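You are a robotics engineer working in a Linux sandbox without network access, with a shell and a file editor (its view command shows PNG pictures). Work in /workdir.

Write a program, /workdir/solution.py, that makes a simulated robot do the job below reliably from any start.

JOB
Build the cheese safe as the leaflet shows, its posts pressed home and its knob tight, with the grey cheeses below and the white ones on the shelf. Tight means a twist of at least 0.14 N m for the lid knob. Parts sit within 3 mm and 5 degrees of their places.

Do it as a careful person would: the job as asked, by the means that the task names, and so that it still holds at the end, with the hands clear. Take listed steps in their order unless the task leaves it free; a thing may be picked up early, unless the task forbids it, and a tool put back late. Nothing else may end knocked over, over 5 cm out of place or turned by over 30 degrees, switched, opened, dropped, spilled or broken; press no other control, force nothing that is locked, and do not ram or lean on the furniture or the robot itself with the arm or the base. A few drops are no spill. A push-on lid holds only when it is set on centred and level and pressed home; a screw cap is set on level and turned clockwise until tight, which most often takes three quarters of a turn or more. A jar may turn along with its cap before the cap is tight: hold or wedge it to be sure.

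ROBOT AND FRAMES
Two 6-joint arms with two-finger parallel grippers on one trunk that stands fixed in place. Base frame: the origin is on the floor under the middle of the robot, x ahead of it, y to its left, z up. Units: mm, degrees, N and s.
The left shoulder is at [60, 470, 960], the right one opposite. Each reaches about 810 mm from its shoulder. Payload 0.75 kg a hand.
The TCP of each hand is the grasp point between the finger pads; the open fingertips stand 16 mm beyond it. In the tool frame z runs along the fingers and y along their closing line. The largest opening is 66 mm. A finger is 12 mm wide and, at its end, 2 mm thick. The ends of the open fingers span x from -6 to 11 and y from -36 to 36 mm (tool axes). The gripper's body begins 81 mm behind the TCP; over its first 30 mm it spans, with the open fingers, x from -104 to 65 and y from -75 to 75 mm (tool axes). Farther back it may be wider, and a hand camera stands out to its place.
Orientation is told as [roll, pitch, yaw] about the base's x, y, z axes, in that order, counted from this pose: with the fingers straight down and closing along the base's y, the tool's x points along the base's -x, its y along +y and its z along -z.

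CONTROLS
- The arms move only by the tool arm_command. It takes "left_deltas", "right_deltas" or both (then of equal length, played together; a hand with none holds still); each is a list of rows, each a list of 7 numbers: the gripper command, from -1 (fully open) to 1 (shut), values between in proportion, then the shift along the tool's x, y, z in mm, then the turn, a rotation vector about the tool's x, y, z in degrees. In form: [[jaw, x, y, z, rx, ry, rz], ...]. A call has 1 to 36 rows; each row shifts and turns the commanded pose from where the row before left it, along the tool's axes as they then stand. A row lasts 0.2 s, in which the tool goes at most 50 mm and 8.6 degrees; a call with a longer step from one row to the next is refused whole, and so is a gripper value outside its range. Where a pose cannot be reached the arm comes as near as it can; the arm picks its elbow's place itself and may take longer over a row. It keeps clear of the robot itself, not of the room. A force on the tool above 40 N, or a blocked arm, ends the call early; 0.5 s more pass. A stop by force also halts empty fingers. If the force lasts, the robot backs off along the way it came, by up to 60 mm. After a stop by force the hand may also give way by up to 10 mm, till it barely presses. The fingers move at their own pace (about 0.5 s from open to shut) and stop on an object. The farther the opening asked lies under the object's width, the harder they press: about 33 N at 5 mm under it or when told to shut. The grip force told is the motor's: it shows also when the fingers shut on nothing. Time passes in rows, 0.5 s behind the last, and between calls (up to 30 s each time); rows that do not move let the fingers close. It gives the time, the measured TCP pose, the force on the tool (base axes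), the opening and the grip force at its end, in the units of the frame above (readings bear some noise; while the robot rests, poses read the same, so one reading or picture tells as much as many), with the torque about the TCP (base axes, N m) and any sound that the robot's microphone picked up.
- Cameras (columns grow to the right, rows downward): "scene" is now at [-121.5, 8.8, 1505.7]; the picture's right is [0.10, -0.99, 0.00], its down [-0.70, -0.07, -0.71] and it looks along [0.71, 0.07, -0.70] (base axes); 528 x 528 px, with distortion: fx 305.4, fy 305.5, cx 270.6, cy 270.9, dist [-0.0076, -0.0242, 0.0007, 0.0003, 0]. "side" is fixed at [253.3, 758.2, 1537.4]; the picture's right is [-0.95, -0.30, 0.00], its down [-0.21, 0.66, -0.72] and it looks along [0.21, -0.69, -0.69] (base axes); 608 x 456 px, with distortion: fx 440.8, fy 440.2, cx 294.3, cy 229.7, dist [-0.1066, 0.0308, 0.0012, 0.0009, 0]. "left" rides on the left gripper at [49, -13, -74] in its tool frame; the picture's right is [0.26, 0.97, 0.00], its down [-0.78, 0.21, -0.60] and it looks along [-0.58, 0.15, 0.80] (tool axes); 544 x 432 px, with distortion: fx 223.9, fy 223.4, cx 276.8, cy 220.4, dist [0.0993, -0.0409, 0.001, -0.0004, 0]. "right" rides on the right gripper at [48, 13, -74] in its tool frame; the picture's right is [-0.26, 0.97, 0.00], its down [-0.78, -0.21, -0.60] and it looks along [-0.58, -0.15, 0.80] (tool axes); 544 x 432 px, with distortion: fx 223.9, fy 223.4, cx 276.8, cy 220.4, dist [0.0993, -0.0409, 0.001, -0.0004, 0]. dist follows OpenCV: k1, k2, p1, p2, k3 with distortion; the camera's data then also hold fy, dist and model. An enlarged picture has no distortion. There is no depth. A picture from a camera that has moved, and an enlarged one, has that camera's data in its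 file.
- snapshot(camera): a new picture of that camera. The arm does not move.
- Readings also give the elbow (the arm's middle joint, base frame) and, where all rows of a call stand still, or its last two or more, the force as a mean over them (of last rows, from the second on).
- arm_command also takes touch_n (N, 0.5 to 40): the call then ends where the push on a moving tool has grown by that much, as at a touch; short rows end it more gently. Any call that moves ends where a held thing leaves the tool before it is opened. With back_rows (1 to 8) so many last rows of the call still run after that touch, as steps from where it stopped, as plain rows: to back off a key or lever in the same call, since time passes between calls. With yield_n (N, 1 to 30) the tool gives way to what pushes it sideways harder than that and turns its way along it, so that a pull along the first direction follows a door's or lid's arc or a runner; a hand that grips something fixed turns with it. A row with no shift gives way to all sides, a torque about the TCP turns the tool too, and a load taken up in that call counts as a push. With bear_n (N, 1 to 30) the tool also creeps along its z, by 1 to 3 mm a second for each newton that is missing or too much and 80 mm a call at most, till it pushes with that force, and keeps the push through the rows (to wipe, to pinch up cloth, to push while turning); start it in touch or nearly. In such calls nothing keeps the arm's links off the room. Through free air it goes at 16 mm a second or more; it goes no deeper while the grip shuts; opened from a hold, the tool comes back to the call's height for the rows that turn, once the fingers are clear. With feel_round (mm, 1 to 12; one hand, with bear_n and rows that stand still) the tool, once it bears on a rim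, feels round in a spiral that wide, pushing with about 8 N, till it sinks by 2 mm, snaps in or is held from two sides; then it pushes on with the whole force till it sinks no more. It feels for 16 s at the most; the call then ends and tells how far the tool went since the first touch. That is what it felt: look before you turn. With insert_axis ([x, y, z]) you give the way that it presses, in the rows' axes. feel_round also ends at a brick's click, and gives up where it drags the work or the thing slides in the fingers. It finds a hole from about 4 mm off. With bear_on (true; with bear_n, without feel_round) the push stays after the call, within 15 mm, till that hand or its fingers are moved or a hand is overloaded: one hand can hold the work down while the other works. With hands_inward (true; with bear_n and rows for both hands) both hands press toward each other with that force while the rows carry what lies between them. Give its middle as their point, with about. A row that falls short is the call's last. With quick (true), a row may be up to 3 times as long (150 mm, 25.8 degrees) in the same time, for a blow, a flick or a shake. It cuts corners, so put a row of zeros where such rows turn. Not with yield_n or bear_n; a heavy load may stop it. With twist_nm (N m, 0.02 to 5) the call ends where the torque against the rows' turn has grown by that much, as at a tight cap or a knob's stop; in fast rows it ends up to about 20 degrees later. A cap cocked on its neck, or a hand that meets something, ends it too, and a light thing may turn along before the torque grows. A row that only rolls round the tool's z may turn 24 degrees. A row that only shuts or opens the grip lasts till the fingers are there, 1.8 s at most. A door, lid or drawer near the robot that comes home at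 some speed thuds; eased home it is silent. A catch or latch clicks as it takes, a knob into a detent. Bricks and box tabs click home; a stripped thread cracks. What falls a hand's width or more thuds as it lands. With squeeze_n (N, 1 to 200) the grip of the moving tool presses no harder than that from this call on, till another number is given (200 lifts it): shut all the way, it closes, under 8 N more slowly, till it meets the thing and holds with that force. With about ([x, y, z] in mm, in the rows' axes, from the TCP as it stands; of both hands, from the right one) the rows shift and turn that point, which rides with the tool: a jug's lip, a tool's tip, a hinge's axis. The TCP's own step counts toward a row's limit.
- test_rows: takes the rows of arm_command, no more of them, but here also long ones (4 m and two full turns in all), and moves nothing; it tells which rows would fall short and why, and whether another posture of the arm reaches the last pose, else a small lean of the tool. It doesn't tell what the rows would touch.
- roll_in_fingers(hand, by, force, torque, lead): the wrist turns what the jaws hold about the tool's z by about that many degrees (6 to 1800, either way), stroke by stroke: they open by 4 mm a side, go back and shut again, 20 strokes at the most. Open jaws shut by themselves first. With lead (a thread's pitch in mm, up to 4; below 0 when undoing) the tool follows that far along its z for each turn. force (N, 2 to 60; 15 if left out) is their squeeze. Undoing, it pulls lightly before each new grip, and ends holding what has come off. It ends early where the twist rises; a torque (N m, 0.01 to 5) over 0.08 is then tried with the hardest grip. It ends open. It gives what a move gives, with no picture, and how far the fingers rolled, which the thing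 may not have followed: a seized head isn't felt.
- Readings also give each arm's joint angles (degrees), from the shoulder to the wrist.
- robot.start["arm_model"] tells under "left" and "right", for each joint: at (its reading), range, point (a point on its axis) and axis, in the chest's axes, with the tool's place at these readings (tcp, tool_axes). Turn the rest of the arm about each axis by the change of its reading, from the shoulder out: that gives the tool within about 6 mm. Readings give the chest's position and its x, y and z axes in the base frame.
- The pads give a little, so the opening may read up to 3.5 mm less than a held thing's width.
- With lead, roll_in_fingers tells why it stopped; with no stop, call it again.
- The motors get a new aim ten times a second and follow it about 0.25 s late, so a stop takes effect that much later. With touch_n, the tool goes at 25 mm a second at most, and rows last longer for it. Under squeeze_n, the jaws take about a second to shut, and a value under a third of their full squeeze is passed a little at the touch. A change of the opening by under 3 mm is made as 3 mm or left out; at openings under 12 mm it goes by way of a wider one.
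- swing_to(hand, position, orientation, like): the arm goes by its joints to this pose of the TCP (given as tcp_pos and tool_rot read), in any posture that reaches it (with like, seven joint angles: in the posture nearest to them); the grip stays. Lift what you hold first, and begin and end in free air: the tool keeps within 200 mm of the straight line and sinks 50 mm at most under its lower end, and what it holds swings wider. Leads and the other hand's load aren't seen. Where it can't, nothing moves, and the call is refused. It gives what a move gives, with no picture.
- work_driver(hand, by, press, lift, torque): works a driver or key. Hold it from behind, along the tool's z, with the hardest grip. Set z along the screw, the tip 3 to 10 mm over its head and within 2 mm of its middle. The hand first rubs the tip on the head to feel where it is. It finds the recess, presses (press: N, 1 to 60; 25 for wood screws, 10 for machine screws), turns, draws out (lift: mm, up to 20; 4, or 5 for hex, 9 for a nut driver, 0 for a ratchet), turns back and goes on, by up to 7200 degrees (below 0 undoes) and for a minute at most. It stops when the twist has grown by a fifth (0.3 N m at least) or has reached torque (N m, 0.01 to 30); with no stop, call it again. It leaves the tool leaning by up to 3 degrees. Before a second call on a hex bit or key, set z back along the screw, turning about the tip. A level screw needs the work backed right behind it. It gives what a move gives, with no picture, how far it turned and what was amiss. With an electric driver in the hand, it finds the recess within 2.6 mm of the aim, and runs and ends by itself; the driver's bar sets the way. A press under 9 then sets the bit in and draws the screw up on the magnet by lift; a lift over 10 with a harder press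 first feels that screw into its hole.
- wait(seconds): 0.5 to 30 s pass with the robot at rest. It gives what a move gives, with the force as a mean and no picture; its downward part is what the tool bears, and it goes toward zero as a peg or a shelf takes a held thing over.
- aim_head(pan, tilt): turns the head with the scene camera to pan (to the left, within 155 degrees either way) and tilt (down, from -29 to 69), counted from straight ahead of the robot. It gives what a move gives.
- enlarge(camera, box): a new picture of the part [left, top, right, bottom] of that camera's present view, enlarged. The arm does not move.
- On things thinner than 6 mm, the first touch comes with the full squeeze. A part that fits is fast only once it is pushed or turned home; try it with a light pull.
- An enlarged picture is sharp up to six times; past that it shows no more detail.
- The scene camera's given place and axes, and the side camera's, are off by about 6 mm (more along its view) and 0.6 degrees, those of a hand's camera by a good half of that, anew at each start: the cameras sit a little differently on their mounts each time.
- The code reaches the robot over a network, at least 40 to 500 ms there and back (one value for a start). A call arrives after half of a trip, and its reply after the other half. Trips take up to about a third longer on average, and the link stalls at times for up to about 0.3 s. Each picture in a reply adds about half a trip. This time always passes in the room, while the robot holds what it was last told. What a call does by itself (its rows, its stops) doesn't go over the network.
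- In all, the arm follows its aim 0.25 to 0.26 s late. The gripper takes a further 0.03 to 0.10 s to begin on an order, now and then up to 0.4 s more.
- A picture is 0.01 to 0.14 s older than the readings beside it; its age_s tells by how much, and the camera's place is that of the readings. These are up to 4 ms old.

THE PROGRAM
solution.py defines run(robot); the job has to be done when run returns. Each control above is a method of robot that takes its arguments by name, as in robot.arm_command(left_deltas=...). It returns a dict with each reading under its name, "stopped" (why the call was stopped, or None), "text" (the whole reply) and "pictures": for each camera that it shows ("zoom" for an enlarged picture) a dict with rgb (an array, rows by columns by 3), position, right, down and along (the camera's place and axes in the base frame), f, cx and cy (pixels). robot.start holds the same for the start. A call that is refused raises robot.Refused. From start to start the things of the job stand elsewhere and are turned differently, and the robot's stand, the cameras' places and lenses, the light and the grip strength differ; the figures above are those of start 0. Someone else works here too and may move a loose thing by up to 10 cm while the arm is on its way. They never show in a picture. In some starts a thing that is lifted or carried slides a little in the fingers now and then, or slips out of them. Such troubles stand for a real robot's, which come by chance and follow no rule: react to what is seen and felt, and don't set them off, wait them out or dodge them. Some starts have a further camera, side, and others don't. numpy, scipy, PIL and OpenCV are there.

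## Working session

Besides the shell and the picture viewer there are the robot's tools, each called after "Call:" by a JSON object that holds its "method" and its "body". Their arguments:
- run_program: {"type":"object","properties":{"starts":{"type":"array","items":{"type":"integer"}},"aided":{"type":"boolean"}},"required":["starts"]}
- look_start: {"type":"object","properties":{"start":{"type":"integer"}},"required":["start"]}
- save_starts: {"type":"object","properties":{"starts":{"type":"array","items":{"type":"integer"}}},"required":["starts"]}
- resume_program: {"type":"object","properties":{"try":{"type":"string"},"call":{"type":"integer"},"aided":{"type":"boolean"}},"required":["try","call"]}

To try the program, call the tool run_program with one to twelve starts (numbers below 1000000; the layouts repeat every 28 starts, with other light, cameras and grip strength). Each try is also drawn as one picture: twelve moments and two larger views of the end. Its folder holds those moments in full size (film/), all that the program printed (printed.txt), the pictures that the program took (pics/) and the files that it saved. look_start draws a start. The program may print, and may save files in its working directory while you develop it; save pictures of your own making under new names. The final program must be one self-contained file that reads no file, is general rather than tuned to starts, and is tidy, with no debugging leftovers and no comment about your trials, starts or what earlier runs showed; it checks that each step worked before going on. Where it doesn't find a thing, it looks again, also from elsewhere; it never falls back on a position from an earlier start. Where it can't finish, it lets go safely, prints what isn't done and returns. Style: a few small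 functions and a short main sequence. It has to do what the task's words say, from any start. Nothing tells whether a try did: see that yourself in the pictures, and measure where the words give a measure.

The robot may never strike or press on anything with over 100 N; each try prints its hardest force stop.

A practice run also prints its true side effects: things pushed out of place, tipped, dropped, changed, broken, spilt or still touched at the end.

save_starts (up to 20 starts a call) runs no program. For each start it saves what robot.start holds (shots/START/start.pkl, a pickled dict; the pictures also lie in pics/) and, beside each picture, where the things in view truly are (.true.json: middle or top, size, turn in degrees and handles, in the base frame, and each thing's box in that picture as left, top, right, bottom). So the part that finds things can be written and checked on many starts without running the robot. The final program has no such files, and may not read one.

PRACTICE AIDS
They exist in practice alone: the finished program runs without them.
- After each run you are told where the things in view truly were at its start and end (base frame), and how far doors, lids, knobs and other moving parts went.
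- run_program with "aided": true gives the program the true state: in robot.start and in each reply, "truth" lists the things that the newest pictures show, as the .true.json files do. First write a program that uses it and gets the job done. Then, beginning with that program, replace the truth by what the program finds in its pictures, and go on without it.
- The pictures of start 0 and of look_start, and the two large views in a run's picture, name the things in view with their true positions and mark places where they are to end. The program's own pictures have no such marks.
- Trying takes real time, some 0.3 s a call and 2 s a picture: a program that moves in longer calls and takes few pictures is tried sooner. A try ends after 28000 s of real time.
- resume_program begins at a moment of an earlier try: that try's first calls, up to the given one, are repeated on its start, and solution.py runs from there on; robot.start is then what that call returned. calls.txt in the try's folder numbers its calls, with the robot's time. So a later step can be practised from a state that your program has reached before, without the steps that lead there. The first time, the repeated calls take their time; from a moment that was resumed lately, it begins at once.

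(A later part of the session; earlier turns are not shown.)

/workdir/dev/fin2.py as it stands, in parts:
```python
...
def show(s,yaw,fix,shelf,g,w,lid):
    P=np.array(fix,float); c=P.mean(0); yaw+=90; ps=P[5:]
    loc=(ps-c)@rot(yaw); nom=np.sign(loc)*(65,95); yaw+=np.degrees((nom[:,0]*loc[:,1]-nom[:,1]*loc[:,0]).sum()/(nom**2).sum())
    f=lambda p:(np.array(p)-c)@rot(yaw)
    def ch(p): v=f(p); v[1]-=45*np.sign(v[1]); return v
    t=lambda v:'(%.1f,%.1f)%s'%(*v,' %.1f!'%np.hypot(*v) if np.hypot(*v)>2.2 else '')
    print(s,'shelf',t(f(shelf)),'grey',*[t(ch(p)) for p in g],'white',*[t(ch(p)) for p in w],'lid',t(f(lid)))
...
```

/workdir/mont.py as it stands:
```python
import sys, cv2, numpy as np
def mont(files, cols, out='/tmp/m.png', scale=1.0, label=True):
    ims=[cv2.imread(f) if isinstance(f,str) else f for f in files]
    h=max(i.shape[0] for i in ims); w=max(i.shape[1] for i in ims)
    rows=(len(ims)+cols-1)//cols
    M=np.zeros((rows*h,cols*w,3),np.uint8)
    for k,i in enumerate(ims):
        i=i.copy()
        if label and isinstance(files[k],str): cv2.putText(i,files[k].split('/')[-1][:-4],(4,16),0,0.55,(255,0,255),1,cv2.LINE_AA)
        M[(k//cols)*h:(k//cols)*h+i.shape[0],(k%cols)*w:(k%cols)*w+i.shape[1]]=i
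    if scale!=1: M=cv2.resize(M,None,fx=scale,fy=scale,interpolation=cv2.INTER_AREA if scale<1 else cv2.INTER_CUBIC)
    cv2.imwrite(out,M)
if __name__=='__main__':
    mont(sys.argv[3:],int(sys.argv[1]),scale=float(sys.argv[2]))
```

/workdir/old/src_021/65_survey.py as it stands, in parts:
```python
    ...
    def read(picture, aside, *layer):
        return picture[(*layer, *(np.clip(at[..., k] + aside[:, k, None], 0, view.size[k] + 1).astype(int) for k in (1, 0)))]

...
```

Call:
{"method": "run_program", "body": {"starts": [280,281,283,286,289,293,296,299,302,305]}}

```text
start 280: the program ran to its end; ended at 1889 s after 1206 calls; force stops 0; side effects: none; picture: runs/040_start280/film.png
truly, at the start (base frame, mm): cheese safe base middle [560.0, 80.0, 805.0], turned -90.0 degrees; end panel middle [596.0, 300.0, 848.0], turned -90.0 degrees; long panel middle [665.0, 330.0, 848.0], turned -90.0 degrees; end panel middle [596.0, -140.0, 848.0], turned -90.0 degrees; long panel middle [665.0, -170.0, 848.0], turned -90.0 degrees; slatted shelf middle [475.0, 445.0, 805.0], turned 0.0 degrees; grey goat cheese middle [538.0, 254.0, 800.0], turned -178.0 degrees; grey goat cheese middle [422.0, 335.0, 800.0], turned -90.0 degrees; white goat cheese middle [414.0, 222.0, 800.0], turned 175.0 degrees; white goat cheese middle [510.0, 335.0, 800.0], turned -90.0 degrees; cheese safe lid middle [454.0, -175.0, 797.0], turned -95.0 degrees; corner post middle [405.0, 170.0, 857.0], turned 180.0 degrees; corner post middle [405.0, 110.0, 857.0], turned 180.0 degrees; corner post middle [405.0, 50.0, 857.0], turned 180.0 degrees; corner post middle [405.0, -10.0, 857.0], turned 180.0 degrees; lid knob middle [597.0, -270.0, 802.0], turned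 153.0 degrees
truly, at the end (base frame, mm): cheese safe base middle [521.0, 77.0, 805.0], turned -86.0 degrees; end panel middle [516.0, 167.0, 890.0], turned 4.0 degrees; long panel middle [587.0, 81.0, 890.0], turned -86.0 degrees; end panel middle [527.0, -14.0, 890.0], turned -176.0 degrees; long panel middle [456.0, 72.0, 890.0], turned -86.0 degrees; slatted shelf middle [521.0, 76.0, 915.0], turned -86.0 degrees; grey goat cheese middle [518.0, 121.0, 842.0], turned -75.0 degrees; grey goat cheese middle [525.0, 32.0, 842.0], turned -85.0 degrees; white goat cheese middle [524.0, 32.0, 915.0], turned -158.0 degrees; white goat cheese middle [518.0, 121.0, 915.0], turned -116.0 degrees; cheese safe lid middle [522.0, 77.0, 961.0], turned -88.0 degrees; corner post middle [580.0, 176.0, 883.0], turned -86.0 degrees; corner post middle [450.0, 167.0, 883.0], turned -176.0 degrees; corner post middle [463.0, -22.0, 883.0], turned -176.0 degrees; corner post middle [592.0, -14.0, 883.0], turned 94.0 degrees; lid knob middle [522.0, 77.0, 983.0], turned 149.0 degrees

start 281: the program ran to its end; ended at 1997 s after 1216 calls; force stops 0; side effects: none; picture: runs/040_start281/film.png
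truly, at the start (base frame, mm): cheese safe base middle [560.0, 130.0, 805.0], turned -90.0 degrees; end panel middle [596.0, 350.0, 848.0], turned -90.0 degrees; long panel middle [665.0, 380.0, 848.0], turned -90.0 degrees; end panel middle [596.0, -90.0, 848.0], turned -90.0 degrees; long panel middle [665.0, -120.0, 848.0], turned -90.0 degrees; slatted shelf middle [475.0, 495.0, 805.0], turned 0.0 degrees; grey goat cheese middle [510.0, 300.0, 800.0], turned -90.0 degrees; grey goat cheese middle [387.0, 379.0, 800.0], turned 71.0 degrees; white goat cheese middle [411.0, 282.0, 800.0], turned -90.0 degrees; white goat cheese middle [510.0, 385.0, 800.0], turned -90.0 degrees; cheese safe lid middle [468.0, -165.0, 797.0], turned -90.0 degrees; corner post middle [405.0, 220.0, 857.0], turned -180.0 degrees; corner post middle [405.0, 160.0, 857.0], turned -180.0 degrees; corner post middle [405.0, 100.0, 857.0], turned -180.0 degrees; corner post middle [405.0, 40.0, 857.0], turned -180.0 degrees; lid knob middle [620.0, -292.0, 802.0], turned 72.0 degrees
truly, at the end (base frame, mm): cheese safe base middle [521.0, 113.0, 805.0], turned -92.0 degrees; end panel middle [524.0, 204.0, 890.0], turned -2.0 degrees; long panel middle [585.0, 111.0, 890.0], turned -92.0 degrees; end panel middle [518.0, 23.0, 890.0], turned 178.0 degrees; long panel middle [456.0, 115.0, 890.0], turned -92.0 degrees; slatted shelf middle [520.0, 113.0, 915.0], turned 89.0 degrees; grey goat cheese middle [521.0, 159.0, 842.0], turned 57.0 degrees; grey goat cheese middle [518.0, 69.0, 842.0], turned 79.0 degrees; white goat cheese middle [519.0, 68.0, 915.0], turned -49.0 degrees; white goat cheese middle [523.0, 157.0, 915.0], turned -80.0 degrees; cheese safe lid middle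 [522.0, 115.0, 961.0], turned -92.0 degrees; corner post middle [589.0, 206.0, 883.0], turned -92.0 degrees; corner post middle [582.0, 16.0, 883.0], turned -90.0 degrees; corner post middle [459.0, 211.0, 883.0], turned 178.0 degrees; corner post middle [452.0, 21.0, 883.0], turned 178.0 degrees; lid knob middle [522.0, 115.0, 983.0], turned 123.0 degrees

start 283: the program ran to its end; ended at 1793 s after 1198 calls; force stops 0; side effects: none; picture: runs/040_start283/film.png
truly, at the start (base frame, mm): cheese safe base middle [560.0, 30.0, 805.0], turned -90.0 degrees; end panel middle [596.0, 250.0, 848.0], turned -90.0 degrees; long panel middle [665.0, 280.0, 848.0], turned -90.0 degrees; end panel middle [596.0, -190.0, 848.0], turned -90.0 degrees; long panel middle [665.0, -220.0, 848.0], turned -90.0 degrees; slatted shelf middle [475.0, 395.0, 805.0], turned 0.0 degrees; grey goat cheese middle [510.0, 200.0, 800.0], turned -90.0 degrees; grey goat cheese middle [422.0, 302.0, 800.0], turned -94.0 degrees; white goat cheese middle [418.0, 236.0, 800.0], turned -176.0 degrees; white goat cheese middle [510.0, 285.0, 800.0], turned -90.0 degrees; cheese safe lid middle [461.0, -328.0, 797.0], turned -87.0 degrees; corner post middle [405.0, 120.0, 857.0], turned 180.0 degrees; corner post middle [405.0, 60.0, 857.0], turned 180.0 degrees; corner post middle [405.0, 0.0, 857.0], turned 180.0 degrees; corner post middle [405.0, -60.0, 857.0], turned 180.0 degrees; lid knob middle [605.0, -345.0, 802.0], turned 180.0 degrees
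truly, at the end (base frame, mm): cheese safe base middle [521.0, 33.0, 805.0], turned -76.0 degrees; end panel middle [500.0, 121.0, 890.0], turned 14.0 degrees; long panel middle [584.0, 48.0, 890.0], turned -76.0 degrees; end panel middle [543.0, -55.0, 890.0], turned -166.0 degrees; long panel middle [458.0, 17.0, 890.0], turned -76.0 degrees; slatted shelf middle [522.0, 32.0, 915.0], turned 104.0 degrees; grey goat cheese middle [510.0, 78.0, 842.0], turned 14.0 degrees; grey goat cheese middle [531.0, -12.0, 842.0], turned -120.0 degrees; white goat cheese middle [533.0, -11.0, 915.0], turned 89.0 degrees; white goat cheese middle [510.0, 76.0, 915.0], turned -148.0 degrees; cheese safe lid middle [520.0, 32.0, 961.0], turned -76.0 degrees; corner post middle [562.0, 141.0, 883.0], turned -76.0 degrees; corner post middle [436.0, 110.0, 883.0], turned -76.0 degrees; corner post middle [481.0, -75.0, 883.0], turned 104.0 degrees; corner post middle [607.0, -44.0, 883.0], turned 103.0 degrees; lid knob middle [520.0, 32.0, 983.0], turned -97.0 degrees

start 286: the program ran to its end; ended at 2665 s after 1350 calls; force stops 0; side effects: none; picture: runs/040_start286/film.png
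truly, at the start (base frame, mm): cheese safe base middle [560.0, -20.0, 805.0], turned -90.0 degrees; end panel middle [596.0, 200.0, 848.0], turned -90.0 degrees; long panel middle [665.0, 230.0, 848.0], turned -90.0 degrees; end panel middle [596.0, -240.0, 848.0], turned -90.0 degrees; long panel middle [665.0, -270.0, 848.0], turned -90.0 degrees; slatted shelf middle [475.0, 345.0, 805.0], turned 0.0 degrees; grey goat cheese middle [510.0, 150.0, 800.0], turned -90.0 degrees; grey goat cheese middle [443.0, 237.0, 800.0], turned -90.0 degrees; white goat cheese middle [412.0, 133.0, 800.0], turned 126.0 degrees; white goat cheese middle [510.0, 235.0, 800.0], turned -90.0 degrees; cheese safe lid middle [459.0, -396.0, 797.0], turned -100.0 degrees; corner post middle [405.0, 70.0, 857.0], turned 180.0 degrees; corner post middle [405.0, 10.0, 857.0], turned 180.0 degrees; corner post middle [405.0, -50.0, 857.0], turned 180.0 degrees; corner post middle [405.0, -110.0, 857.0], turned 180.0 degrees; lid knob middle [595.0, -448.0, 802.0], turned 90.0 degrees
truly, at the end (base frame, mm): cheese safe base middle [527.0, -42.0, 805.0], turned -102.0 degrees; end panel middle [546.0, 47.0, 890.0], turned -12.0 degrees; long panel middle [464.0, -30.0, 890.0], turned -102.0 degrees; end panel middle [509.0, -131.0, 890.0], turned 168.0 degrees; long panel middle [591.0, -54.0, 890.0], turned -102.0 degrees; slatted shelf middle [529.0, -42.0, 915.0], turned -102.0 degrees; grey goat cheese middle [537.0, 2.0, 842.0], turned 30.0 degrees; grey goat cheese middle [519.0, -85.0, 842.0], turned -139.0 degrees; white goat cheese middle [520.0, -85.0, 915.0], turned -86.0 degrees; white goat cheese middle [538.0, 2.0, 915.0], turned -104.0 degrees; cheese safe lid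 middle [528.0, -42.0, 961.0], turned -102.0 degrees; corner post middle [610.0, 38.0, 883.0], turned -101.0 degrees; corner post middle [483.0, 64.0, 883.0], turned -102.0 degrees; corner post middle [445.0, -122.0, 883.0], turned 78.0 degrees; corner post middle [572.0, -148.0, 883.0], turned 78.0 degrees; lid knob middle [528.0, -42.0, 983.0], turned 155.0 degrees

start 289: the program ran to its end; ended at 2076 s after 1346 calls; force stops 0; side effects: none; picture: runs/040_start289/film.png
truly, at the start (base frame, mm): cheese safe base middle [560.0, 30.0, 805.0], turned -90.0 degrees; end panel middle [596.0, 250.0, 848.0], turned -90.0 degrees; long panel middle [665.0, 280.0, 848.0], turned -90.0 degrees; end panel middle [596.0, -190.0, 848.0], turned -90.0 degrees; long panel middle [665.0, -220.0, 848.0], turned -90.0 degrees; slatted shelf middle [475.0, 395.0, 805.0], turned 0.0 degrees; grey goat cheese middle [510.0, 200.0, 800.0], turned -90.0 degrees; grey goat cheese middle [369.0, 293.0, 800.0], turned -176.0 degrees; white goat cheese middle [390.0, 206.0, 800.0], turned -175.0 degrees; white goat cheese middle [510.0, 285.0, 800.0], turned -90.0 degrees; cheese safe lid middle [424.0, -276.0, 797.0], turned 94.0 degrees; corner post middle [405.0, 120.0, 857.0], turned 180.0 degrees; corner post middle [405.0, 60.0, 857.0], turned 180.0 degrees; corner post middle [405.0, 0.0, 857.0], turned 180.0 degrees; corner post middle [405.0, -60.0, 857.0], turned 180.0 degrees; lid knob middle [586.0, -284.0, 802.0], turned -65.0 degrees
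truly, at the end (base frame, mm): cheese safe base middle [526.0, 34.0, 805.0], turned -76.0 degrees; end panel middle [505.0, 122.0, 890.0], turned 14.0 degrees; long panel middle [590.0, 48.0, 890.0], turned -76.0 degrees; end panel middle [547.0, -55.0, 890.0], turned -166.0 degrees; long panel middle [462.0, 18.0, 890.0], turned -76.0 degrees; slatted shelf middle [525.0, 34.0, 915.0], turned -76.0 degrees; grey goat cheese middle [515.0, 77.0, 842.0], turned 14.0 degrees; grey goat cheese middle [538.0, -10.0, 842.0], turned -179.0 degrees; white goat cheese middle [537.0, -11.0, 915.0], turned -139.0 degrees; white goat cheese middle [515.0, 77.0, 915.0], turned -157.0 degrees; cheese safe lid middle [526.0, 33.0, 961.0], turned 102.0 degrees; corner post middle [567.0, 141.0, 883.0], turned -76.0 degrees; corner post middle [440.0, 111.0, 883.0], turned -167.0 degrees; corner post middle [485.0, -74.0, 883.0], turned -76.0 degrees; corner post middle [612.0, -43.0, 883.0], turned 104.0 degrees; lid knob middle [526.0, 33.0, 983.0], turned -14.0 degrees

start 293: the program ran to its end; ended at 2011 s after 1347 calls; force stops 0; side effects: none; picture: runs/040_start293/film.png
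truly, at the start (base frame, mm): cheese safe base middle [560.0, 30.0, 805.0], turned -90.0 degrees; end panel middle [596.0, 250.0, 848.0], turned -90.0 degrees; long panel middle [665.0, 280.0, 848.0], turned -90.0 degrees; end panel middle [596.0, -190.0, 848.0], turned -90.0 degrees; long panel middle [665.0, -220.0, 848.0], turned -90.0 degrees; slatted shelf middle [475.0, 395.0, 805.0], turned 0.0 degrees; grey goat cheese middle [510.0, 200.0, 800.0], turned -90.0 degrees; grey goat cheese middle [403.0, 272.0, 800.0], turned -6.0 degrees; white goat cheese middle [422.0, 200.0, 800.0], turned -90.0 degrees; white goat cheese middle [528.0, 288.0, 800.0], turned -78.0 degrees; cheese safe lid middle [468.0, -265.0, 797.0], turned -90.0 degrees; corner post middle [405.0, 120.0, 857.0], turned -180.0 degrees; corner post middle [405.0, 60.0, 857.0], turned -180.0 degrees; corner post middle [405.0, 0.0, 857.0], turned -180.0 degrees; corner post middle [405.0, -60.0, 857.0], turned -180.0 degrees; lid knob middle [602.0, -313.0, 802.0], turned -111.0 degrees
truly, at the end (base frame, mm): cheese safe base middle [520.0, 40.0, 805.0], turned -76.0 degrees; end panel middle [499.0, 128.0, 890.0], turned 14.0 degrees; long panel middle [583.0, 56.0, 890.0], turned -76.0 degrees; end panel middle [542.0, -48.0, 890.0], turned -166.0 degrees; long panel middle [458.0, 24.0, 890.0], turned -76.0 degrees; slatted shelf middle [521.0, 40.0, 915.0], turned -76.0 degrees; grey goat cheese middle [509.0, 84.0, 842.0], turned 14.0 degrees; grey goat cheese middle [532.0, -5.0, 842.0], turned -81.0 degrees; white goat cheese middle [532.0, -3.0, 915.0], turned -66.0 degrees; white goat cheese middle [510.0, 83.0, 915.0], turned -139.0 degrees; cheese safe lid middle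 [522.0, 39.0, 961.0], turned -76.0 degrees; corner post middle [560.0, 148.0, 883.0], turned -76.0 degrees; corner post middle [434.0, 117.0, 883.0], turned -75.0 degrees; corner post middle [480.0, -68.0, 883.0], turned 104.0 degrees; corner post middle [606.0, -37.0, 883.0], turned 104.0 degrees; lid knob middle [522.0, 39.0, 983.0], turned -100.0 degrees

start 296: the program ran to its end; ended at 2547 s after 1073 calls; force stops 0; side effects: none; picture: runs/040_start296/film.png
truly, at the start (base frame, mm): cheese safe base middle [560.0, -20.0, 805.0], turned -90.0 degrees; end panel middle [596.0, 200.0, 848.0], turned -90.0 degrees; long panel middle [665.0, 230.0, 848.0], turned -90.0 degrees; end panel middle [596.0, -240.0, 848.0], turned -90.0 degrees; long panel middle [665.0, -270.0, 848.0], turned -90.0 degrees; slatted shelf middle [475.0, 345.0, 805.0], turned 0.0 degrees; grey goat cheese middle [510.0, 150.0, 800.0], turned -90.0 degrees; grey goat cheese middle [387.0, 250.0, 800.0], turned -96.0 degrees; white goat cheese middle [388.0, 129.0, 800.0], turned 92.0 degrees; white goat cheese middle [510.0, 235.0, 800.0], turned -90.0 degrees; cheese safe lid middle [450.0, -294.0, 797.0], turned -81.0 degrees; corner post middle [405.0, 70.0, 857.0], turned 180.0 degrees; corner post middle [405.0, 10.0, 857.0], turned 180.0 degrees; corner post middle [405.0, -50.0, 857.0], turned 180.0 degrees; corner post middle [405.0, -110.0, 857.0], turned 180.0 degrees; lid knob middle [615.0, -393.0, 802.0], turned 6.0 degrees
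truly, at the end (base frame, mm): cheese safe base middle [519.0, -27.0, 805.0], turned -103.0 degrees; end panel middle [540.0, 61.0, 890.0], turned -13.0 degrees; long panel middle [665.0, 230.0, 848.0], turned -90.0 degrees; end panel middle [498.0, -115.0, 890.0], turned 166.0 degrees; long panel middle [665.0, -270.0, 848.0], turned -90.0 degrees; slatted shelf middle [519.0, -27.0, 915.0], turned 77.0 degrees; grey goat cheese middle [170.0, 49.0, 62.0], turned -21.0 degrees; grey goat cheese middle [509.0, -70.0, 842.0], turned 158.0 degrees; white goat cheese middle [529.0, 16.0, 842.0], turned 98.0 degrees; white goat cheese middle [508.0, -71.0, 915.0], turned 168.0 degrees; cheese safe lid middle [450.0, -294.0, 797.0], turned -81.0 degrees; corner post middle [604.0, 51.0, 883.0], turned -103.0 degrees; corner post middle [477.0, 81.0, 883.0], turned -104.0 degrees; corner post middle [434.0, -104.0, 883.0], turned 77.0 degrees; corner post middle [560.0, -134.0, 883.0], turned 76.0 degrees; lid knob middle [615.0, -393.0, 802.0], turned 6.0 degrees
Not done: white cheese and all that follows (the white cheese is nowhere to be seen).

start 299: the program ran to its end; ended at 1915 s after 1233 calls; force stops 0; side effects: none; picture: runs/040_start299/film.png
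truly, at the start (base frame, mm): cheese safe base middle [560.0, 130.0, 805.0], turned -90.0 degrees; end panel middle [596.0, 350.0, 848.0], turned -90.0 degrees; long panel middle [665.0, 380.0, 848.0], turned -90.0 degrees; end panel middle [596.0, -90.0, 848.0], turned -90.0 degrees; long panel middle [665.0, -120.0, 848.0], turned -90.0 degrees; slatted shelf middle [475.0, 495.0, 805.0], turned 0.0 degrees; grey goat cheese middle [510.0, 300.0, 800.0], turned -90.0 degrees; grey goat cheese middle [384.0, 390.0, 800.0], turned 61.0 degrees; white goat cheese middle [376.0, 317.0, 800.0], turned -95.0 degrees; white goat cheese middle [510.0, 385.0, 800.0], turned -90.0 degrees; cheese safe lid middle [452.0, -109.0, 797.0], turned -180.0 degrees; corner post middle [405.0, 220.0, 857.0], turned 180.0 degrees; corner post middle [405.0, 160.0, 857.0], turned 180.0 degrees; corner post middle [405.0, 100.0, 857.0], turned 180.0 degrees; corner post middle [405.0, 40.0, 857.0], turned 180.0 degrees; lid knob middle [602.0, -222.0, 802.0], turned 162.0 degrees
truly, at the end (base frame, mm): cheese safe base middle [524.0, 108.0, 805.0], turned -92.0 degrees; end panel middle [528.0, 199.0, 890.0], turned -2.0 degrees; long panel middle [589.0, 105.0, 890.0], turned -92.0 degrees; end panel middle [521.0, 17.0, 890.0], turned 178.0 degrees; long panel middle [459.0, 110.0, 890.0], turned -92.0 degrees; slatted shelf middle [524.0, 107.0, 915.0], turned 88.0 degrees; grey goat cheese middle [525.0, 153.0, 842.0], turned 59.0 degrees; grey goat cheese middle [522.0, 63.0, 842.0], turned 69.0 degrees; white goat cheese middle [523.0, 62.0, 915.0], turned -37.0 degrees; white goat cheese middle [525.0, 153.0, 915.0], turned -173.0 degrees; cheese safe lid middle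 [525.0, 108.0, 961.0], turned 88.0 degrees; corner post middle [592.0, 200.0, 883.0], turned -92.0 degrees; corner post middle [585.0, 11.0, 883.0], turned -91.0 degrees; corner post middle [463.0, 205.0, 883.0], turned 179.0 degrees; corner post middle [455.0, 16.0, 883.0], turned 178.0 degrees; lid knob middle [525.0, 108.0, 983.0], turned 164.0 degrees

start 302: the program ran to its end; ended at 2166 s after 1410 calls; force stops 0; side effects: none; picture: runs/040_start302/film.png
truly, at the start (base frame, mm): cheese safe base middle [560.0, -70.0, 805.0], turned -90.0 degrees; end panel middle [596.0, 150.0, 848.0], turned -90.0 degrees; long panel middle [665.0, 180.0, 848.0], turned -90.0 degrees; end panel middle [596.0, -290.0, 848.0], turned -90.0 degrees; long panel middle [665.0, -320.0, 848.0], turned -90.0 degrees; slatted shelf middle [475.0, 295.0, 805.0], turned 0.0 degrees; grey goat cheese middle [510.0, 100.0, 800.0], turned -90.0 degrees; grey goat cheese middle [373.0, 168.0, 800.0], turned 168.0 degrees; white goat cheese middle [422.0, 100.0, 800.0], turned -90.0 degrees; white goat cheese middle [516.0, 205.0, 800.0], turned -84.0 degrees; cheese safe lid middle [431.0, -407.0, 797.0], turned 85.0 degrees; corner post middle [405.0, 20.0, 857.0], turned 180.0 degrees; corner post middle [405.0, -40.0, 857.0], turned 180.0 degrees; corner post middle [405.0, -100.0, 857.0], turned 180.0 degrees; corner post middle [405.0, -160.0, 857.0], turned 180.0 degrees; lid knob middle [571.0, -417.0, 802.0], turned -69.0 degrees
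truly, at the end (base frame, mm): cheese safe base middle [514.0, -65.0, 805.0], turned -96.0 degrees; end panel middle [525.0, 25.0, 890.0], turned -6.0 degrees; long panel middle [450.0, -58.0, 890.0], turned -96.0 degrees; end panel middle [505.0, -155.0, 890.0], turned 174.0 degrees; long panel middle [579.0, -73.0, 890.0], turned -96.0 degrees; slatted shelf middle [513.0, -65.0, 915.0], turned -97.0 degrees; grey goat cheese middle [519.0, -19.0, 842.0], turned 32.0 degrees; grey goat cheese middle [508.0, -110.0, 842.0], turned 81.0 degrees; white goat cheese middle [509.0, -111.0, 915.0], turned -28.0 degrees; white goat cheese middle [519.0, -19.0, 915.0], turned -71.0 degrees; cheese safe lid middle [513.0, -65.0, 961.0], turned -96.0 degrees; corner post middle [589.0, 22.0, 883.0], turned 174.0 degrees; corner post middle [460.0, 36.0, 883.0], turned 173.0 degrees; corner post middle [439.0, -152.0, 883.0], turned 174.0 degrees; corner post middle [568.0, -167.0, 883.0], turned 84.0 degrees; lid knob middle [513.0, -65.0, 983.0], turned -97.0 degrees

start 305: the program ran to its end; ended at 2404 s after 1328 calls; force stops 0; side effects: none; picture: runs/040_start305/film.png
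truly, at the start (base frame, mm): cheese safe base middle [560.0, 30.0, 805.0], turned -90.0 degrees; end panel middle [596.0, 250.0, 848.0], turned -90.0 degrees; long panel middle [665.0, 280.0, 848.0], turned -90.0 degrees; end panel middle [596.0, -190.0, 848.0], turned -90.0 degrees; long panel middle [665.0, -220.0, 848.0], turned -90.0 degrees; slatted shelf middle [475.0, 395.0, 805.0], turned 0.0 degrees; grey goat cheese middle [519.0, 190.0, 800.0], turned -111.0 degrees; grey goat cheese middle [449.0, 286.0, 800.0], turned -88.0 degrees; white goat cheese middle [381.0, 223.0, 800.0], turned 19.0 degrees; white goat cheese middle [529.0, 302.0, 800.0], turned -1.0 degrees; cheese safe lid middle [468.0, -265.0, 797.0], turned -90.0 degrees; corner post middle [405.0, 120.0, 857.0], turned 180.0 degrees; corner post middle [405.0, 60.0, 857.0], turned 180.0 degrees; corner post middle [405.0, 0.0, 857.0], turned 180.0 degrees; corner post middle [405.0, -60.0, 857.0], turned 180.0 degrees; lid knob middle [603.0, -284.0, 802.0], turned -87.0 degrees
truly, at the end (base frame, mm): cheese safe base middle [529.0, 21.0, 805.0], turned -74.0 degrees; end panel middle [506.0, 108.0, 890.0], turned 16.0 degrees; long panel middle [592.0, 39.0, 890.0], turned -74.0 degrees; end panel middle [554.0, -66.0, 890.0], turned -164.0 degrees; long panel middle [467.0, 3.0, 890.0], turned -74.0 degrees; slatted shelf middle [529.0, 21.0, 915.0], turned -74.0 degrees; grey goat cheese middle [517.0, 64.0, 842.0], turned -25.0 degrees; grey goat cheese middle [542.0, -24.0, 842.0], turned -114.0 degrees; white goat cheese middle [541.0, -22.0, 915.0], turned -66.0 degrees; white goat cheese middle [516.0, 64.0, 915.0], turned -6.0 degrees; cheese safe lid middle [532.0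, 20.0, 961.0], turned -74.0 degrees; corner post middle [566.0, 130.0, 883.0], turned -74.0 degrees; corner post middle [441.0, 95.0, 883.0], turned -165.0 degrees; corner post middle [492.0, -88.0, 883.0], turned 106.0 degrees; corner post middle [618.0, -53.0, 883.0], turned 106.0 degrees; lid knob middle [532.0, 20.0, 983.0], turned -76.0 degrees
```

```bash
cd /workdir; cat > dev/fin5.py <<'E'
exec(open('/workdir/dev/fin2.py').read().split("if __name__")[0])
show(280,-86,[(521,77),(516,167),(587,81),(527,-14),(456,72),(580,176),(450,167),(463,-22),(592,-14)],(521,76),[(518,121),(525,32)],[(524,32),(518,121)],(522,77))
show(281,-92,[(521,113),(524,204),(585,111),(518,23),(456,115),(589,206),(582,16),(459,211),(452,21)],(520,113),[(521,159),(518,69)],[(519,68),(523,157)],(522,115))
show(283,-76,[(521,33),(500,121),(584,48),(543,-55),(458,17),(562,141),(436,110),(481,-75),(607,-44)],(522,32),[(510,78),(531,-12)],[(533,-11),(510,76)],(520,32))
show(286,-102,[(527,-42),(546,47),(464,-30),(509,-131),(591,-54),(610,38),(483,64),(445,-122),(572,-148)],(529,-42),[(537,2),(519,-85)],[(520,-85),(538,2)],(528,-42))
show(289,-76,[(526,34),(505,122),(590,48),(547,-55),(462,18),(567,141),(440,111),(485,-74),(612,-43)],(525,34),[(515,77),(538,-10)],[(537,-11),(515,77)],(526,33))
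show(293,-76,[(520,40),(499,128),(583,56),(542,-48),(458,24),(560,148),(434,117),(480,-68),(606,-37)],(521,40),[(509,84),(532,-5)],[(532,-3),(510,83)],(522,39))
show(299,-92,[(524,108),(528,199),(589,105),(521,17),(459,110),(592,200),(585,11),(463,205),(455,16)],(524,107),[(525,153),(522,63)],[(523,62),(525,153)],(525,108))
show(302,-96,[(514,-65),(525,25),(450,-58),(505,-155),(579,-73),(589,22),(460,36),(439,-152),(568,-167)],(513,-65),[(519,-19),(508,-110)],[(509,-111),(519,-19)],(513,-65))
show(305,-74,[(529,21),(506,108),(592,39),(554,-66),(467,3),(566,130),(441,95),(492,-88),(618,-53)],(529,21),[(517,64),(542,-24)],[(541,-22),(516,64)],(532,20))
E
python3 dev/fin5.py; cat runs/040_start296/printed.txt | tail; cat src/65_survey.py
```

```text
280 shelf (-0.4,-0.6) grey (-0.4,-0.5) (0.7,0.2) white (-0.3,0.3) (-0.4,-0.5) lid (0.7,0.3)
281 shelf (-0.7,-0.4) grey (-1.4,0.6) (-1.0,0.6) white (0.0,-0.4) (0.7,-1.3) lid (1.3,1.7)
283 shelf (0.4,-1.0) grey (-0.3,1.5) (-1.3,-0.9) white (0.9,-0.4) (-0.8,-0.4) lid (-1.5,-0.5)
286 shelf (1.5,0.3) grey (0.5,0.0) (0.3,1.2) white (1.3,1.4) (1.5,0.2) lid (0.5,0.1)
289 shelf (-0.9,0.7) grey (-0.4,-0.2) (1.4,-0.2) white (0.2,-0.9) (-0.4,-0.2) lid (-0.1,-0.5)
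293 shelf (0.8,-0.2) grey (-0.3,0.4) (0.6,-1.5) white (1.1,0.4) (0.4,-0.8) lid (1.5,-1.4)
299 shelf (0.0,-0.9) grey (-0.8,0.1) (-0.2,0.1) white (0.8,-0.9) (-0.8,0.1) lid (1.0,0.2)
302 shelf (-1.3,0.1) grey (-0.5,1.5) (-1.3,-0.2) white (-0.2,-1.1) (-0.5,1.5) lid (-1.3,0.1)
305 shelf (-0.4,0.1) grey (-0.4,-0.2) (-0.1,-1.7) white (-0.5,0.5) (-1.3,0.0) lid (2.2,-1.7) 2.7!
Not done: white cheese and all that follows (the white cheese is nowhere to be seen).

# ---------------------------------------------------------------- finding the things

AREA, CELL = ((320, 760), (-660, 660)), 220
WOOD, TEAL = ((15, 90), (4, 26), (27, 65)), ((20, 78), (-22, -7), (-10, 10))
GREY, WHITE = ((18, 64), (-3, 2), (-9, 8)), ((66, 100), (-6, 4), (-4, 24))
FLAT, FACING = [spin(yaw) for yaw in range(-88, 90, 4)], [spin(yaw) for yaw in range(-24, 25, 4)]


class Looks:
    """A thing's colour, how it may stand or lie, the score that shows it, and how far it may lean."""

    def __init__(self, colour, standing, least, lying=(), lean=(.02, .02)):
        self.colour, self.standing, self.least, self.lying = colour, standing, least, list(lying)
        self.spread = np.array([5, 5, .05, *lean, 4])


def on_its_side(radius, middle, yaws):
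    return [spin(yaw) @ pose((0, 0, radius), (0, 90, 0)) @ pose((0, 0, -middle)) for yaw in yaws]


def lies(T):
    return lean_of(T) > 45


LOOKS = {
    'base': Looks(WOOD, [lifted(T, BASE_HIGH) for T in FLAT], .33),
    'lid': Looks(WOOD, FLAT, .4), 'shelf': Looks(WOOD, FLAT, .33),
    'row of posts': Looks(WOOD, FACING, .25), 'post': Looks(WOOD, [], .25, on_its_side(12, 57, range(0, 360, 6))),
    'long panel': Looks(TEAL, FACING, .22, lean=(.1, 1)), 'end panel': Looks(TEAL, FACING, .18, lean=(.1, 2)),
    'white cheese': Looks(WHITE, [pose()], .22, on_its_side(24.5, 16, range(100, 270, 20))),
    'grey cheese': Looks(GREY, [pose()], .17, on_its_side(24.5, 16, range(100, 270, 20))),
    'knob': Looks(WHITE, [pose()], .22, on_its_side(17, 22, range(0, 360, 20)))}
KIT = ['lid', 'shelf', 'row of posts', *['long panel'] * 2, *['end panel'] * 2, *['white cheese', 'grey cheese'] * 2, 'knob']
TOPS = {'lid': LID_TOP, 'shelf': SHELF_THICK, 'base': 0, 'stand': TENON}


def silhouette(view, bodies):
    mask = np.zeros(view.size[::-1], np.uint8)
    for body in bodies:
        for block in body.shape.shown:
            pixels, p = view.project(carry(body.pose, block.points))
            if p[:, 2].min() > 15:
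                cv2.fillConvexPoly(mask, cv2.convexHull(np.int32(pixels + .5)), 1)
    return mask > 0


def support(marks, tints, reach, shifts=np.zeros((1, 3))):
    """For each shift of the body, how near its marks lie to edges and how well its colour fills its outline.

    A line with the same on both sides, like a joint between boards, is no outline.
    """
    view, body = marks.view, marks.body
    (pixels, normals, _), mask = marks.linear([]), silhouette(view, [body])
    p = np.float32(view.project(carry(body.pose, marks.own))[1])[:, :, None] + np.float32(shifts @ view.pose[:3, :3]).T
    at = view.f * p[:, :2] / np.maximum(p[:, 2:], 1) + np.float32(view.axis[:, None])
    sides = [view.cells(at + np.float32(side * normals[:, :, None])) for side in (-5, 5)]
    like, light = (np.array([tint[cells] for cells in sides]) for tint in tints)
    inside = np.array([mask[tuple(np.int32(pixels + side * normals + .5).T[::-1])] for side in (-5, 5)])
    real = np.abs(like[0] - like[1]) + np.abs(light[0] - light[1]) / 8 + (inside[0] == inside[1])[:, None]
    edges = (view.nearness(reach, normals, at) * np.minimum(real, 1)).sum(0) / (len(p) + 10)
    return edges * (like[inside].sum(0) / (inside.sum() + 4) - .25 * like[~inside].sum(0) / ((~inside).sum() + 4) + .3)


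def guesses(view, shape, tints, stances):
    """Poses in a square around each of these, the likeliest first."""
    shifts, found = box(*[np.arange(2, CELL, 4) - CELL / 2] * 2, [0]), []
    for stance in stances:
        score = support(Marks(view, Body('guess', shape, stance), [], most=90), tints, 3, shifts)
        for _ in range(5):
            best = score.argmax()
            found.append((score[best], pose(shifts[best]) @ stance))
            score[np.linalg.norm(shifts - shifts[best], axis=1) < 15] = -1
    return [T for _, T in sorted(found, key=lambda guess: -guess[0])]


def all_over(stances, z):
    return [pose((x, y, z)) @ T for x, y, T in product(*(range(low + CELL // 2, high, CELL) for low, high in AREA), stances)]


def merit(view, body, known, tints):
    """How well the view shows the body. A lid looks much like the boards of the work top, but for its stud."""
    score = support(Marks(view, body, known), tints, 2)[0]
    if body.name == 'lid':
        pixels, normals, _ = Marks(view, Body('stud', SHAPES['stud'], body.pose), known, gap=2).linear([])
        score += .4 * (view.nearness(2, normals, pixels[:, :, None]).sum() / (len(pixels) + 1) - .2)
    return score


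def try_out(views, body, spread, known):
    """Fits a body that is only guessed, and leaves all else as it is."""
    belief = Belief()
    belief.doubt(body, spread, frame=pose(body.centre))
    return Fit(views, [body], known, belief).search(600).polish()


def check_stance(bench, views, cheese):
    """From afar a cheese on its side looks much like one that stands, so both are tried from near."""
    foot = pose((*cheese.centre[:2], carry(cheese.pose, CHEESE.points)[:, 2].min()))
    known, best = [body for body in bench.bodies() if body is not cheese], (0, cheese.pose)
    for stance in [pose()] + LOOKS[cheese.name].lying:
        body = Body(cheese.name, CHEESE, foot @ stance)
        count, share = try_out(views, body, (6, 6, 1.5, 1, 1, 8), known).count(body)
        if count > 20 and share > (.87 if lies(stance) else .5):
            best = max(best, (share - .13 * lies(stance), body.pose), key=lambda found: found[0])
        if best[0] > .87:
            break
    if lies(best[1]) != lies(cheese.pose):
        cheese.put(best[1], cheese.parent)
        bench.belief.doubt(cheese, (2, 2, 2, 3, 3, 3), keep=0)
        raise Trouble(f'the {cheese.name} lies otherwise than it seemed')


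def resting(guessed, name, room, most=30):
    """The first few distinct ones of the guessed poses at which the thing stands on something, and in nothing."""
    core, found = np.vstack(list(SHAPES[name].skins())), []
    for T in guessed:
        points = carry(T, core)
        foot = points[points[:, 2] < points[:, 2].min() + 3].mean(0) - np.outer((3, 7, 12), (0, 0, 1))
        rests = room.gaps(foot).min() == 0 and (room.gaps(points + (0, 0, 3)).min(0) == 0).mean() < .05
        if (rests or name == 'base') and all(apart(T, other) > 14 for other in found):
            found.append(T)
        if len(found) >= most:
            break
    return found


def find(bench, view, name, stances, spread, hints=()):
    """The best pose for a thing of that name that the view shows besides the known ones, or None.

    At a hinted pose many matching lines will do, as the colour tells little among parts of the same colour.
    """
    shape, looks, known = SHAPES[name], LOOKS[name], bench.bodies()
    alike = [body for body in known if body.name in LOOKS and LOOKS[body.name].colour == looks.colour]
    tints, best = view.tints(looks.colour, silhouette(view, alike)), (looks.least, None)
    guessed = resting(guesses(view, shape, tints, stances), name, Room(known + [bench.table]))
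    for T, hinted in [(T, False) for T in guessed] + [(T, True) for T in hints]:
        body = Body(name, shape, T)
        fit = try_out([view], body, (1.5, 1.5, 4, 1, 1, 1) if hinted else spread, known)
        if fit.shows(body, .5):
            (count, share), score = fit.count(body), merit(view, body, known, tints)
            if hinted and count > 60:
                score = max(score, looks.least + share - .7)
            against = lies(T) + sum(apart(body.pose, missed) < 40 for missed in bench.misses)
            best = max(best, (score - .04 * against, body.pose), key=lambda found: found[0])
    return best[1]


def lookouts(bench):
    """Views of the work top: the head's first, then from each empty hand held high over it."""
    yield bench.panorama()
    for arm in bench.arms:
        for x, y in ((400, 330), (500, 260), (420, 70)) if arm.load is None else ():
            bench.travel(arm, pose(bench.table.at + (x, -y * arm.chain.sign, 290), aim(0, 15, 180)))
            yield arm.view()
        bench.park(arm)


def pin(bench, view, things):
    """Ties the poses of things that were just found to the view that showed them."""
    for thing in things:
        bench.belief.doubt(thing, LOOKS[thing.name].spread * (4, 4, 1, 1, 1, 1), keep=0, frame=pose(thing.centre))
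    bench.belief.learn(Fit([view], things, bench.bodies(), bench.belief).polish((1.3, 1.3)))


def unpack(bench, name, T):
    """Adds the things that were found at that pose, with their holders."""
    local = inverse(bench.table.pose) @ T
    if name == 'row of posts':
        posts = [bench.add('post', local @ pose((0, y, TENON)), bench.table) for y in ROW]
        bench.add('stand', local, bench.table)
        return posts
    if 'panel' in name:
        bench.add('rack', spin(yaw_of(T), local[:3, 3]), bench.table)
    return [bench.add(name, local, bench.table)]


def survey(bench):
    """Finds the base, which tells the work top's height, and then the rest of the kit."""
    wanted, bench.things = list(KIT), []
    for view in lookouts(bench):
        found = []
        for rise in () if bench.things else (0, -50, 50):
            T = find(bench, view, 'base', all_over(LOOKS['base'].standing, WORK_TOP + rise), (12, 12, 12, 0, 0, 4))
            if T is not None:
                bench.table.local = pose((0, 0, T[2, 3] - BASE_HIGH))
                bench.belief.doubt(bench.table, (0, 0, 10, 0, 0, 0), keep=0)
                found = unpack(bench, 'base', T)
                break
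        for name in list(wanted) if bench.things else ():
            T = find(bench, view, name, all_over(LOOKS[name].standing, bench.table.at[2]), LOOKS[name].spread)
            if T is not None:
                found += unpack(bench, name, T)
                wanted.remove(name)
        if found:
            pin(bench, view, found)
        if not wanted:
            return
    raise Trouble('not found: ' + ', '.join(wanted))


def relocate(bench, thing, hints):
    """Finds a thing again: at one of these poses, or wherever else it may stand or lie."""
    looks = LOOKS[thing.name]
    tops = [top for name in TOPS for top in bench.named(name) if thing not in top.line()]
    stances = all_over(looks.standing + looks.lying, bench.table.at[2])
    stances += [pose(top.at + (0, 0, TOPS[top.name])) @ T for top, T in product(tops, looks.standing + looks.lying)]
    for view in lookouts(bench):
        T = find(bench, view, thing.name, stances, looks.spread, hints)
        if T is not None:
            centre = carry(T, [thing.shape.middle])
            under = [top for top in tops
                     if centre[0, 2] > top.at[2] and Room([top]).gap(centre * (1, 1, 0) + (0, 0, top.centre[2])) < 10]
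            thing.put(T, max(under, key=lambda top: top.at[2], default=bench.table))
            return pin(bench, view, [thing])
    raise Trouble(f'the {thing.name} is nowhere to be seen')
```

View /workdir/runs/040_start296/film.png

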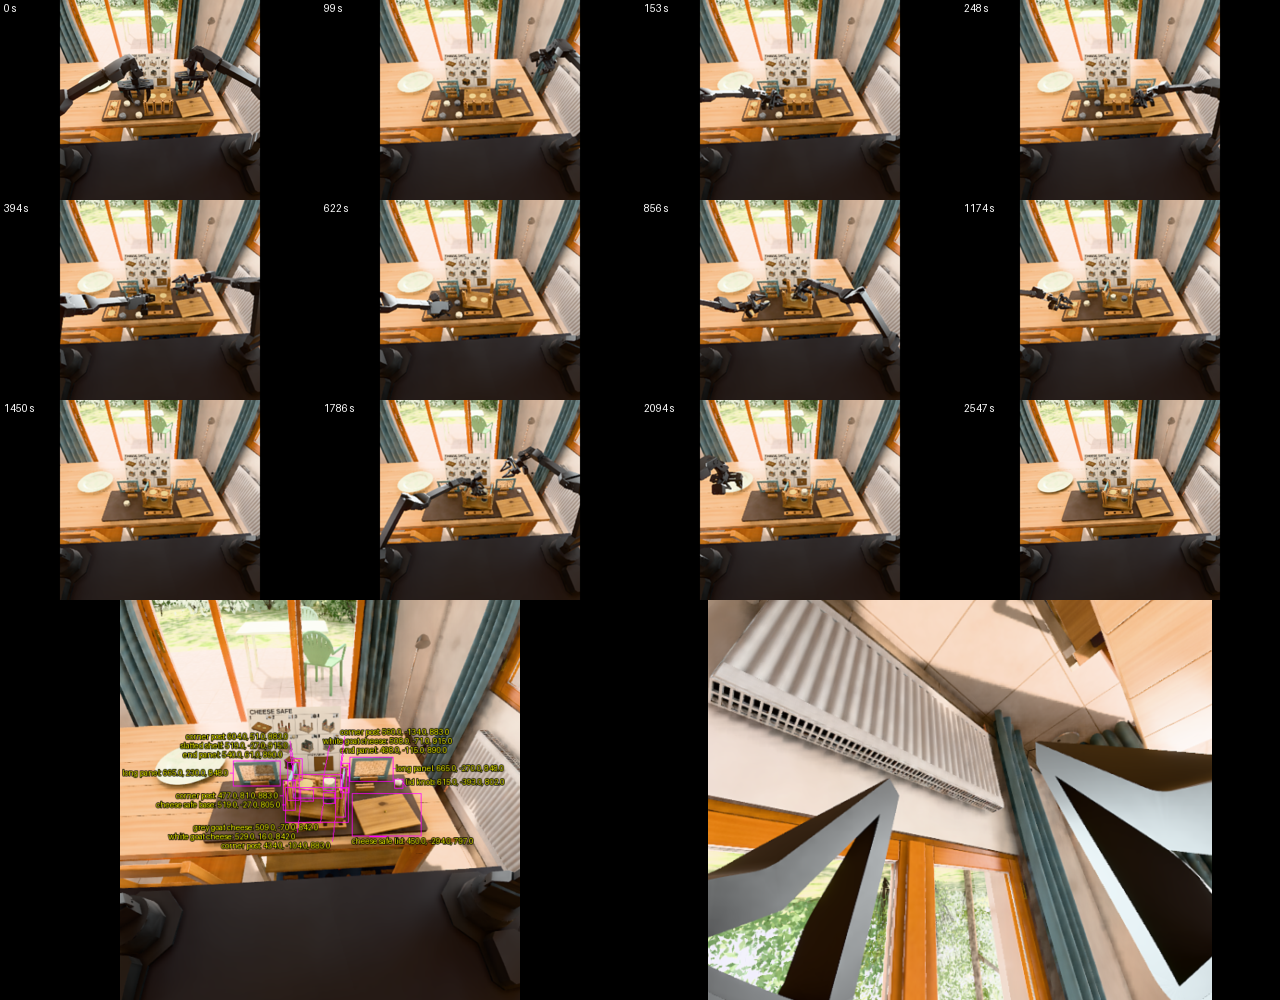

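```bash
cd /workdir; cat dev/pm.py; awk '$2>330 && $2<720' runs/040_start296/calls.txt | awk '{printf "%s:%s:%s ", $1,$2,substr($4,1,3)} END{print ""}' | fold -w 220; ls runs/040_start296/pics | wc -l; ls runs/040_start296/pics | grep png | awk -F_ '$1>230 && $1<420' | tr '\n' ' '
```

```text
# pm.py run first_call last_call [cols scale]: montage of the pictures taken between these calls
import sys,glob,json; sys.path.insert(0,'/workdir')
from mont import mont
import cv2,numpy as np
def pics(run):
    calls=[l.split() for l in open(f'/workdir/runs/{run}/calls.txt')]
    en=[int(c[0]) for c in calls if len(c)>3 and c[3]=='enlarge']
    fs=sorted(glob.glob(f'/workdir/runs/{run}/pics/*_zoom.png'),key=lambda f:int(f.split('/')[-1].split('_')[0]))
    assert len(en)==len(fs),(len(en),len(fs))
    return dict(zip(en,fs))
if __name__=='__main__':
    P=pics(sys.argv[1]); want=[int(x) for x in sys.argv[2].split(',')]; ims=[]
    for n in want:
        im=cv2.imread(P[n]); cv2.putText(im,str(n),(4,24),0,.9,(255,0,255),2); ims.append(im)
    mont(ims,int(sys.argv[3]),scale=float(sys.argv[4]))
139:330.8:swi 140:335.5:arm 141:335.9:enl 142:338.0:arm 143:338.4:enl 144:340.7:arm 145:341.9:swi 146:342.2:enl 147:344.1:arm 148:345.7:arm 149:346.1:enl 150:346.6:enl 151:348.7:arm 152:349.8:swi 153:358.1:arm 154:364.8:
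arm 155:366.0:swi 156:374.1:arm 157:377.1:arm 158:377.5:enl 159:378.1:enl 160:378.6:enl 161:381.5:swi 162:382.6:swi 163:383.8:swi 164:384.8:swi 165:385.9:swi 166:387.0:swi 167:387.4:enl 168:387.9:enl 169:388.5:enl 170:39
1.5:arm 171:392.6:swi 172:392.9:enl 173:393.5:enl 174:394.0:enl 175:396.8:swi 176:397.2:enl 177:397.8:enl 178:398.4:enl 179:401.8:arm 180:403.1:arm 181:404.4:arm 182:406.4:arm 183:406.8:enl 184:407.4:enl 185:408.0:enl 18
6:411.2:swi 187:419.5:arm 188:424.2:arm 189:425.3:swi 190:428.1:arm 191:428.4:enl 192:430.7:arm 193:431.0:enl 194:433.4:arm 195:434.5:swi 196:435.6:swi 197:436.0:enl 198:438.0:arm 199:439.8:arm 200:440.1:enl 201:440.6:en
l 202:442.8:arm 203:443.9:swi 204:452.4:arm 205:460.3:arm 206:461.4:swi 207:469.6:arm 208:473.4:arm 209:473.8:enl 210:474.3:enl 211:474.8:enl 212:477.4:swi 213:478.4:swi 214:479.5:swi 215:480.7:swi 216:481.9:swi 217:483.
0:swi 218:484.1:swi 219:485.2:swi 220:485.6:enl 221:486.1:enl 222:486.7:enl 223:489.6:arm 224:490.8:swi 225:491.1:enl 226:491.7:enl 227:492.3:enl 228:494.9:swi 229:495.9:swi 230:496.3:enl 231:496.8:enl 232:497.4:enl 233:
500.6:arm 234:502.3:arm 235:504.0:arm 236:505.7:arm 237:507.2:arm 238:508.6:arm 239:510.7:arm 240:511.1:enl 241:511.6:enl 242:512.3:enl 243:515.6:swi 244:523.7:arm 245:527.5:arm 246:528.6:swi 247:536.9:arm 248:542.3:arm 
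249:542.7:enl 250:545.2:arm 251:545.7:enl 252:548.7:arm 253:549.8:swi 254:550.2:enl 255:552.5:arm 256:553.5:swi 257:555.2:arm 258:555.5:enl 259:557.9:arm 260:558.2:enl 261:560.9:arm 262:562.0:swi 263:562.4:enl 264:564.6:
arm 265:567.8:arm 266:568.1:enl 267:570.1:arm 268:571.8:arm 269:573.8:arm 270:574.2:enl 271:577.1:arm 272:577.4:enl 273:581.4:swi 274:589.9:arm 275:594.7:arm 276:595.8:swi 277:603.9:arm 278:604.2:enl 279:606.7:arm 280:60
7.1:enl 281:609.9:arm 282:611.0:swi 283:612.1:swi 284:612.5:enl 285:616.0:arm 286:617.9:arm 287:618.3:enl 288:618.8:enl 289:620.8:arm 290:621.9:swi 291:630.9:arm 292:634.9:arm 293:636.0:swi 294:644.2:arm 295:646.5:arm 29
6:646.9:enl 297:647.4:enl 298:648.0:enl 299:650.6:swi 300:651.8:swi 301:652.9:swi 302:653.9:swi 303:655.1:swi 304:656.1:swi 305:656.5:enl 306:657.1:enl 307:657.6:enl 308:660.1:swi 309:661.2:swi 310:661.6:enl 311:662.2:en
l 312:662.8:enl 313:665.6:arm 314:667.7:arm 315:668.1:enl 316:668.6:enl 317:669.2:enl 318:678.4:swi 319:686.6:arm 320:688.8:arm 321:689.9:swi 322:698.4:arm 323:703.6:arm 324:704.1:enl 325:706.4:arm 326:706.8:enl 327:709.
9:arm 328:711.0:swi 329:711.4:enl 330:715.0:arm 331:716.9:arm 332:717.3:enl 333:717.8:enl 
776
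231_zoom.png 232_zoom.png 242_zoom.png 243_zoom.png 244_zoom.png 253_zoom.png 254_zoom.png 255_zoom.png 258_zoom.png 259_zoom.png 260_zoom.png 264_zoom.png 265_zoom.png 266_zoom.png 274_zoom.png 275_zoom.png 276_zoom.png 284_zoom.png 286_zoom.png 289_zoom.png 294_zoom.png 296_zoom.png 299_zoom.png 302_zoom.png 306_zoom.png 308_zoom.png 315_zoom.png 317_zoom.png 321_zoom.png 324_zoom.png 325_zoom.png 334_zoom.png 335_zoom.png 336_zoom.png 344_zoom.png 345_zoom.png 346_zoom.png 349_zoom.png 350_zoom.png 351_zoom.png 354_zoom.png 355_zoom.png 356_zoom.png 364_zoom.png 366_zoom.png 369_zoom.png 372_zoom.png 373_zoom.png 383_zoom.png 384_zoom.png 385_zoom.png 394_zoom.png 396_zoom.png 397_zoom.png 400_zoom.png 401_zoom.png 402_zoom.png 405_zoom.png 406_zoom.png 407_zoom.png 415_zoom.png 417_zoom.png 
```

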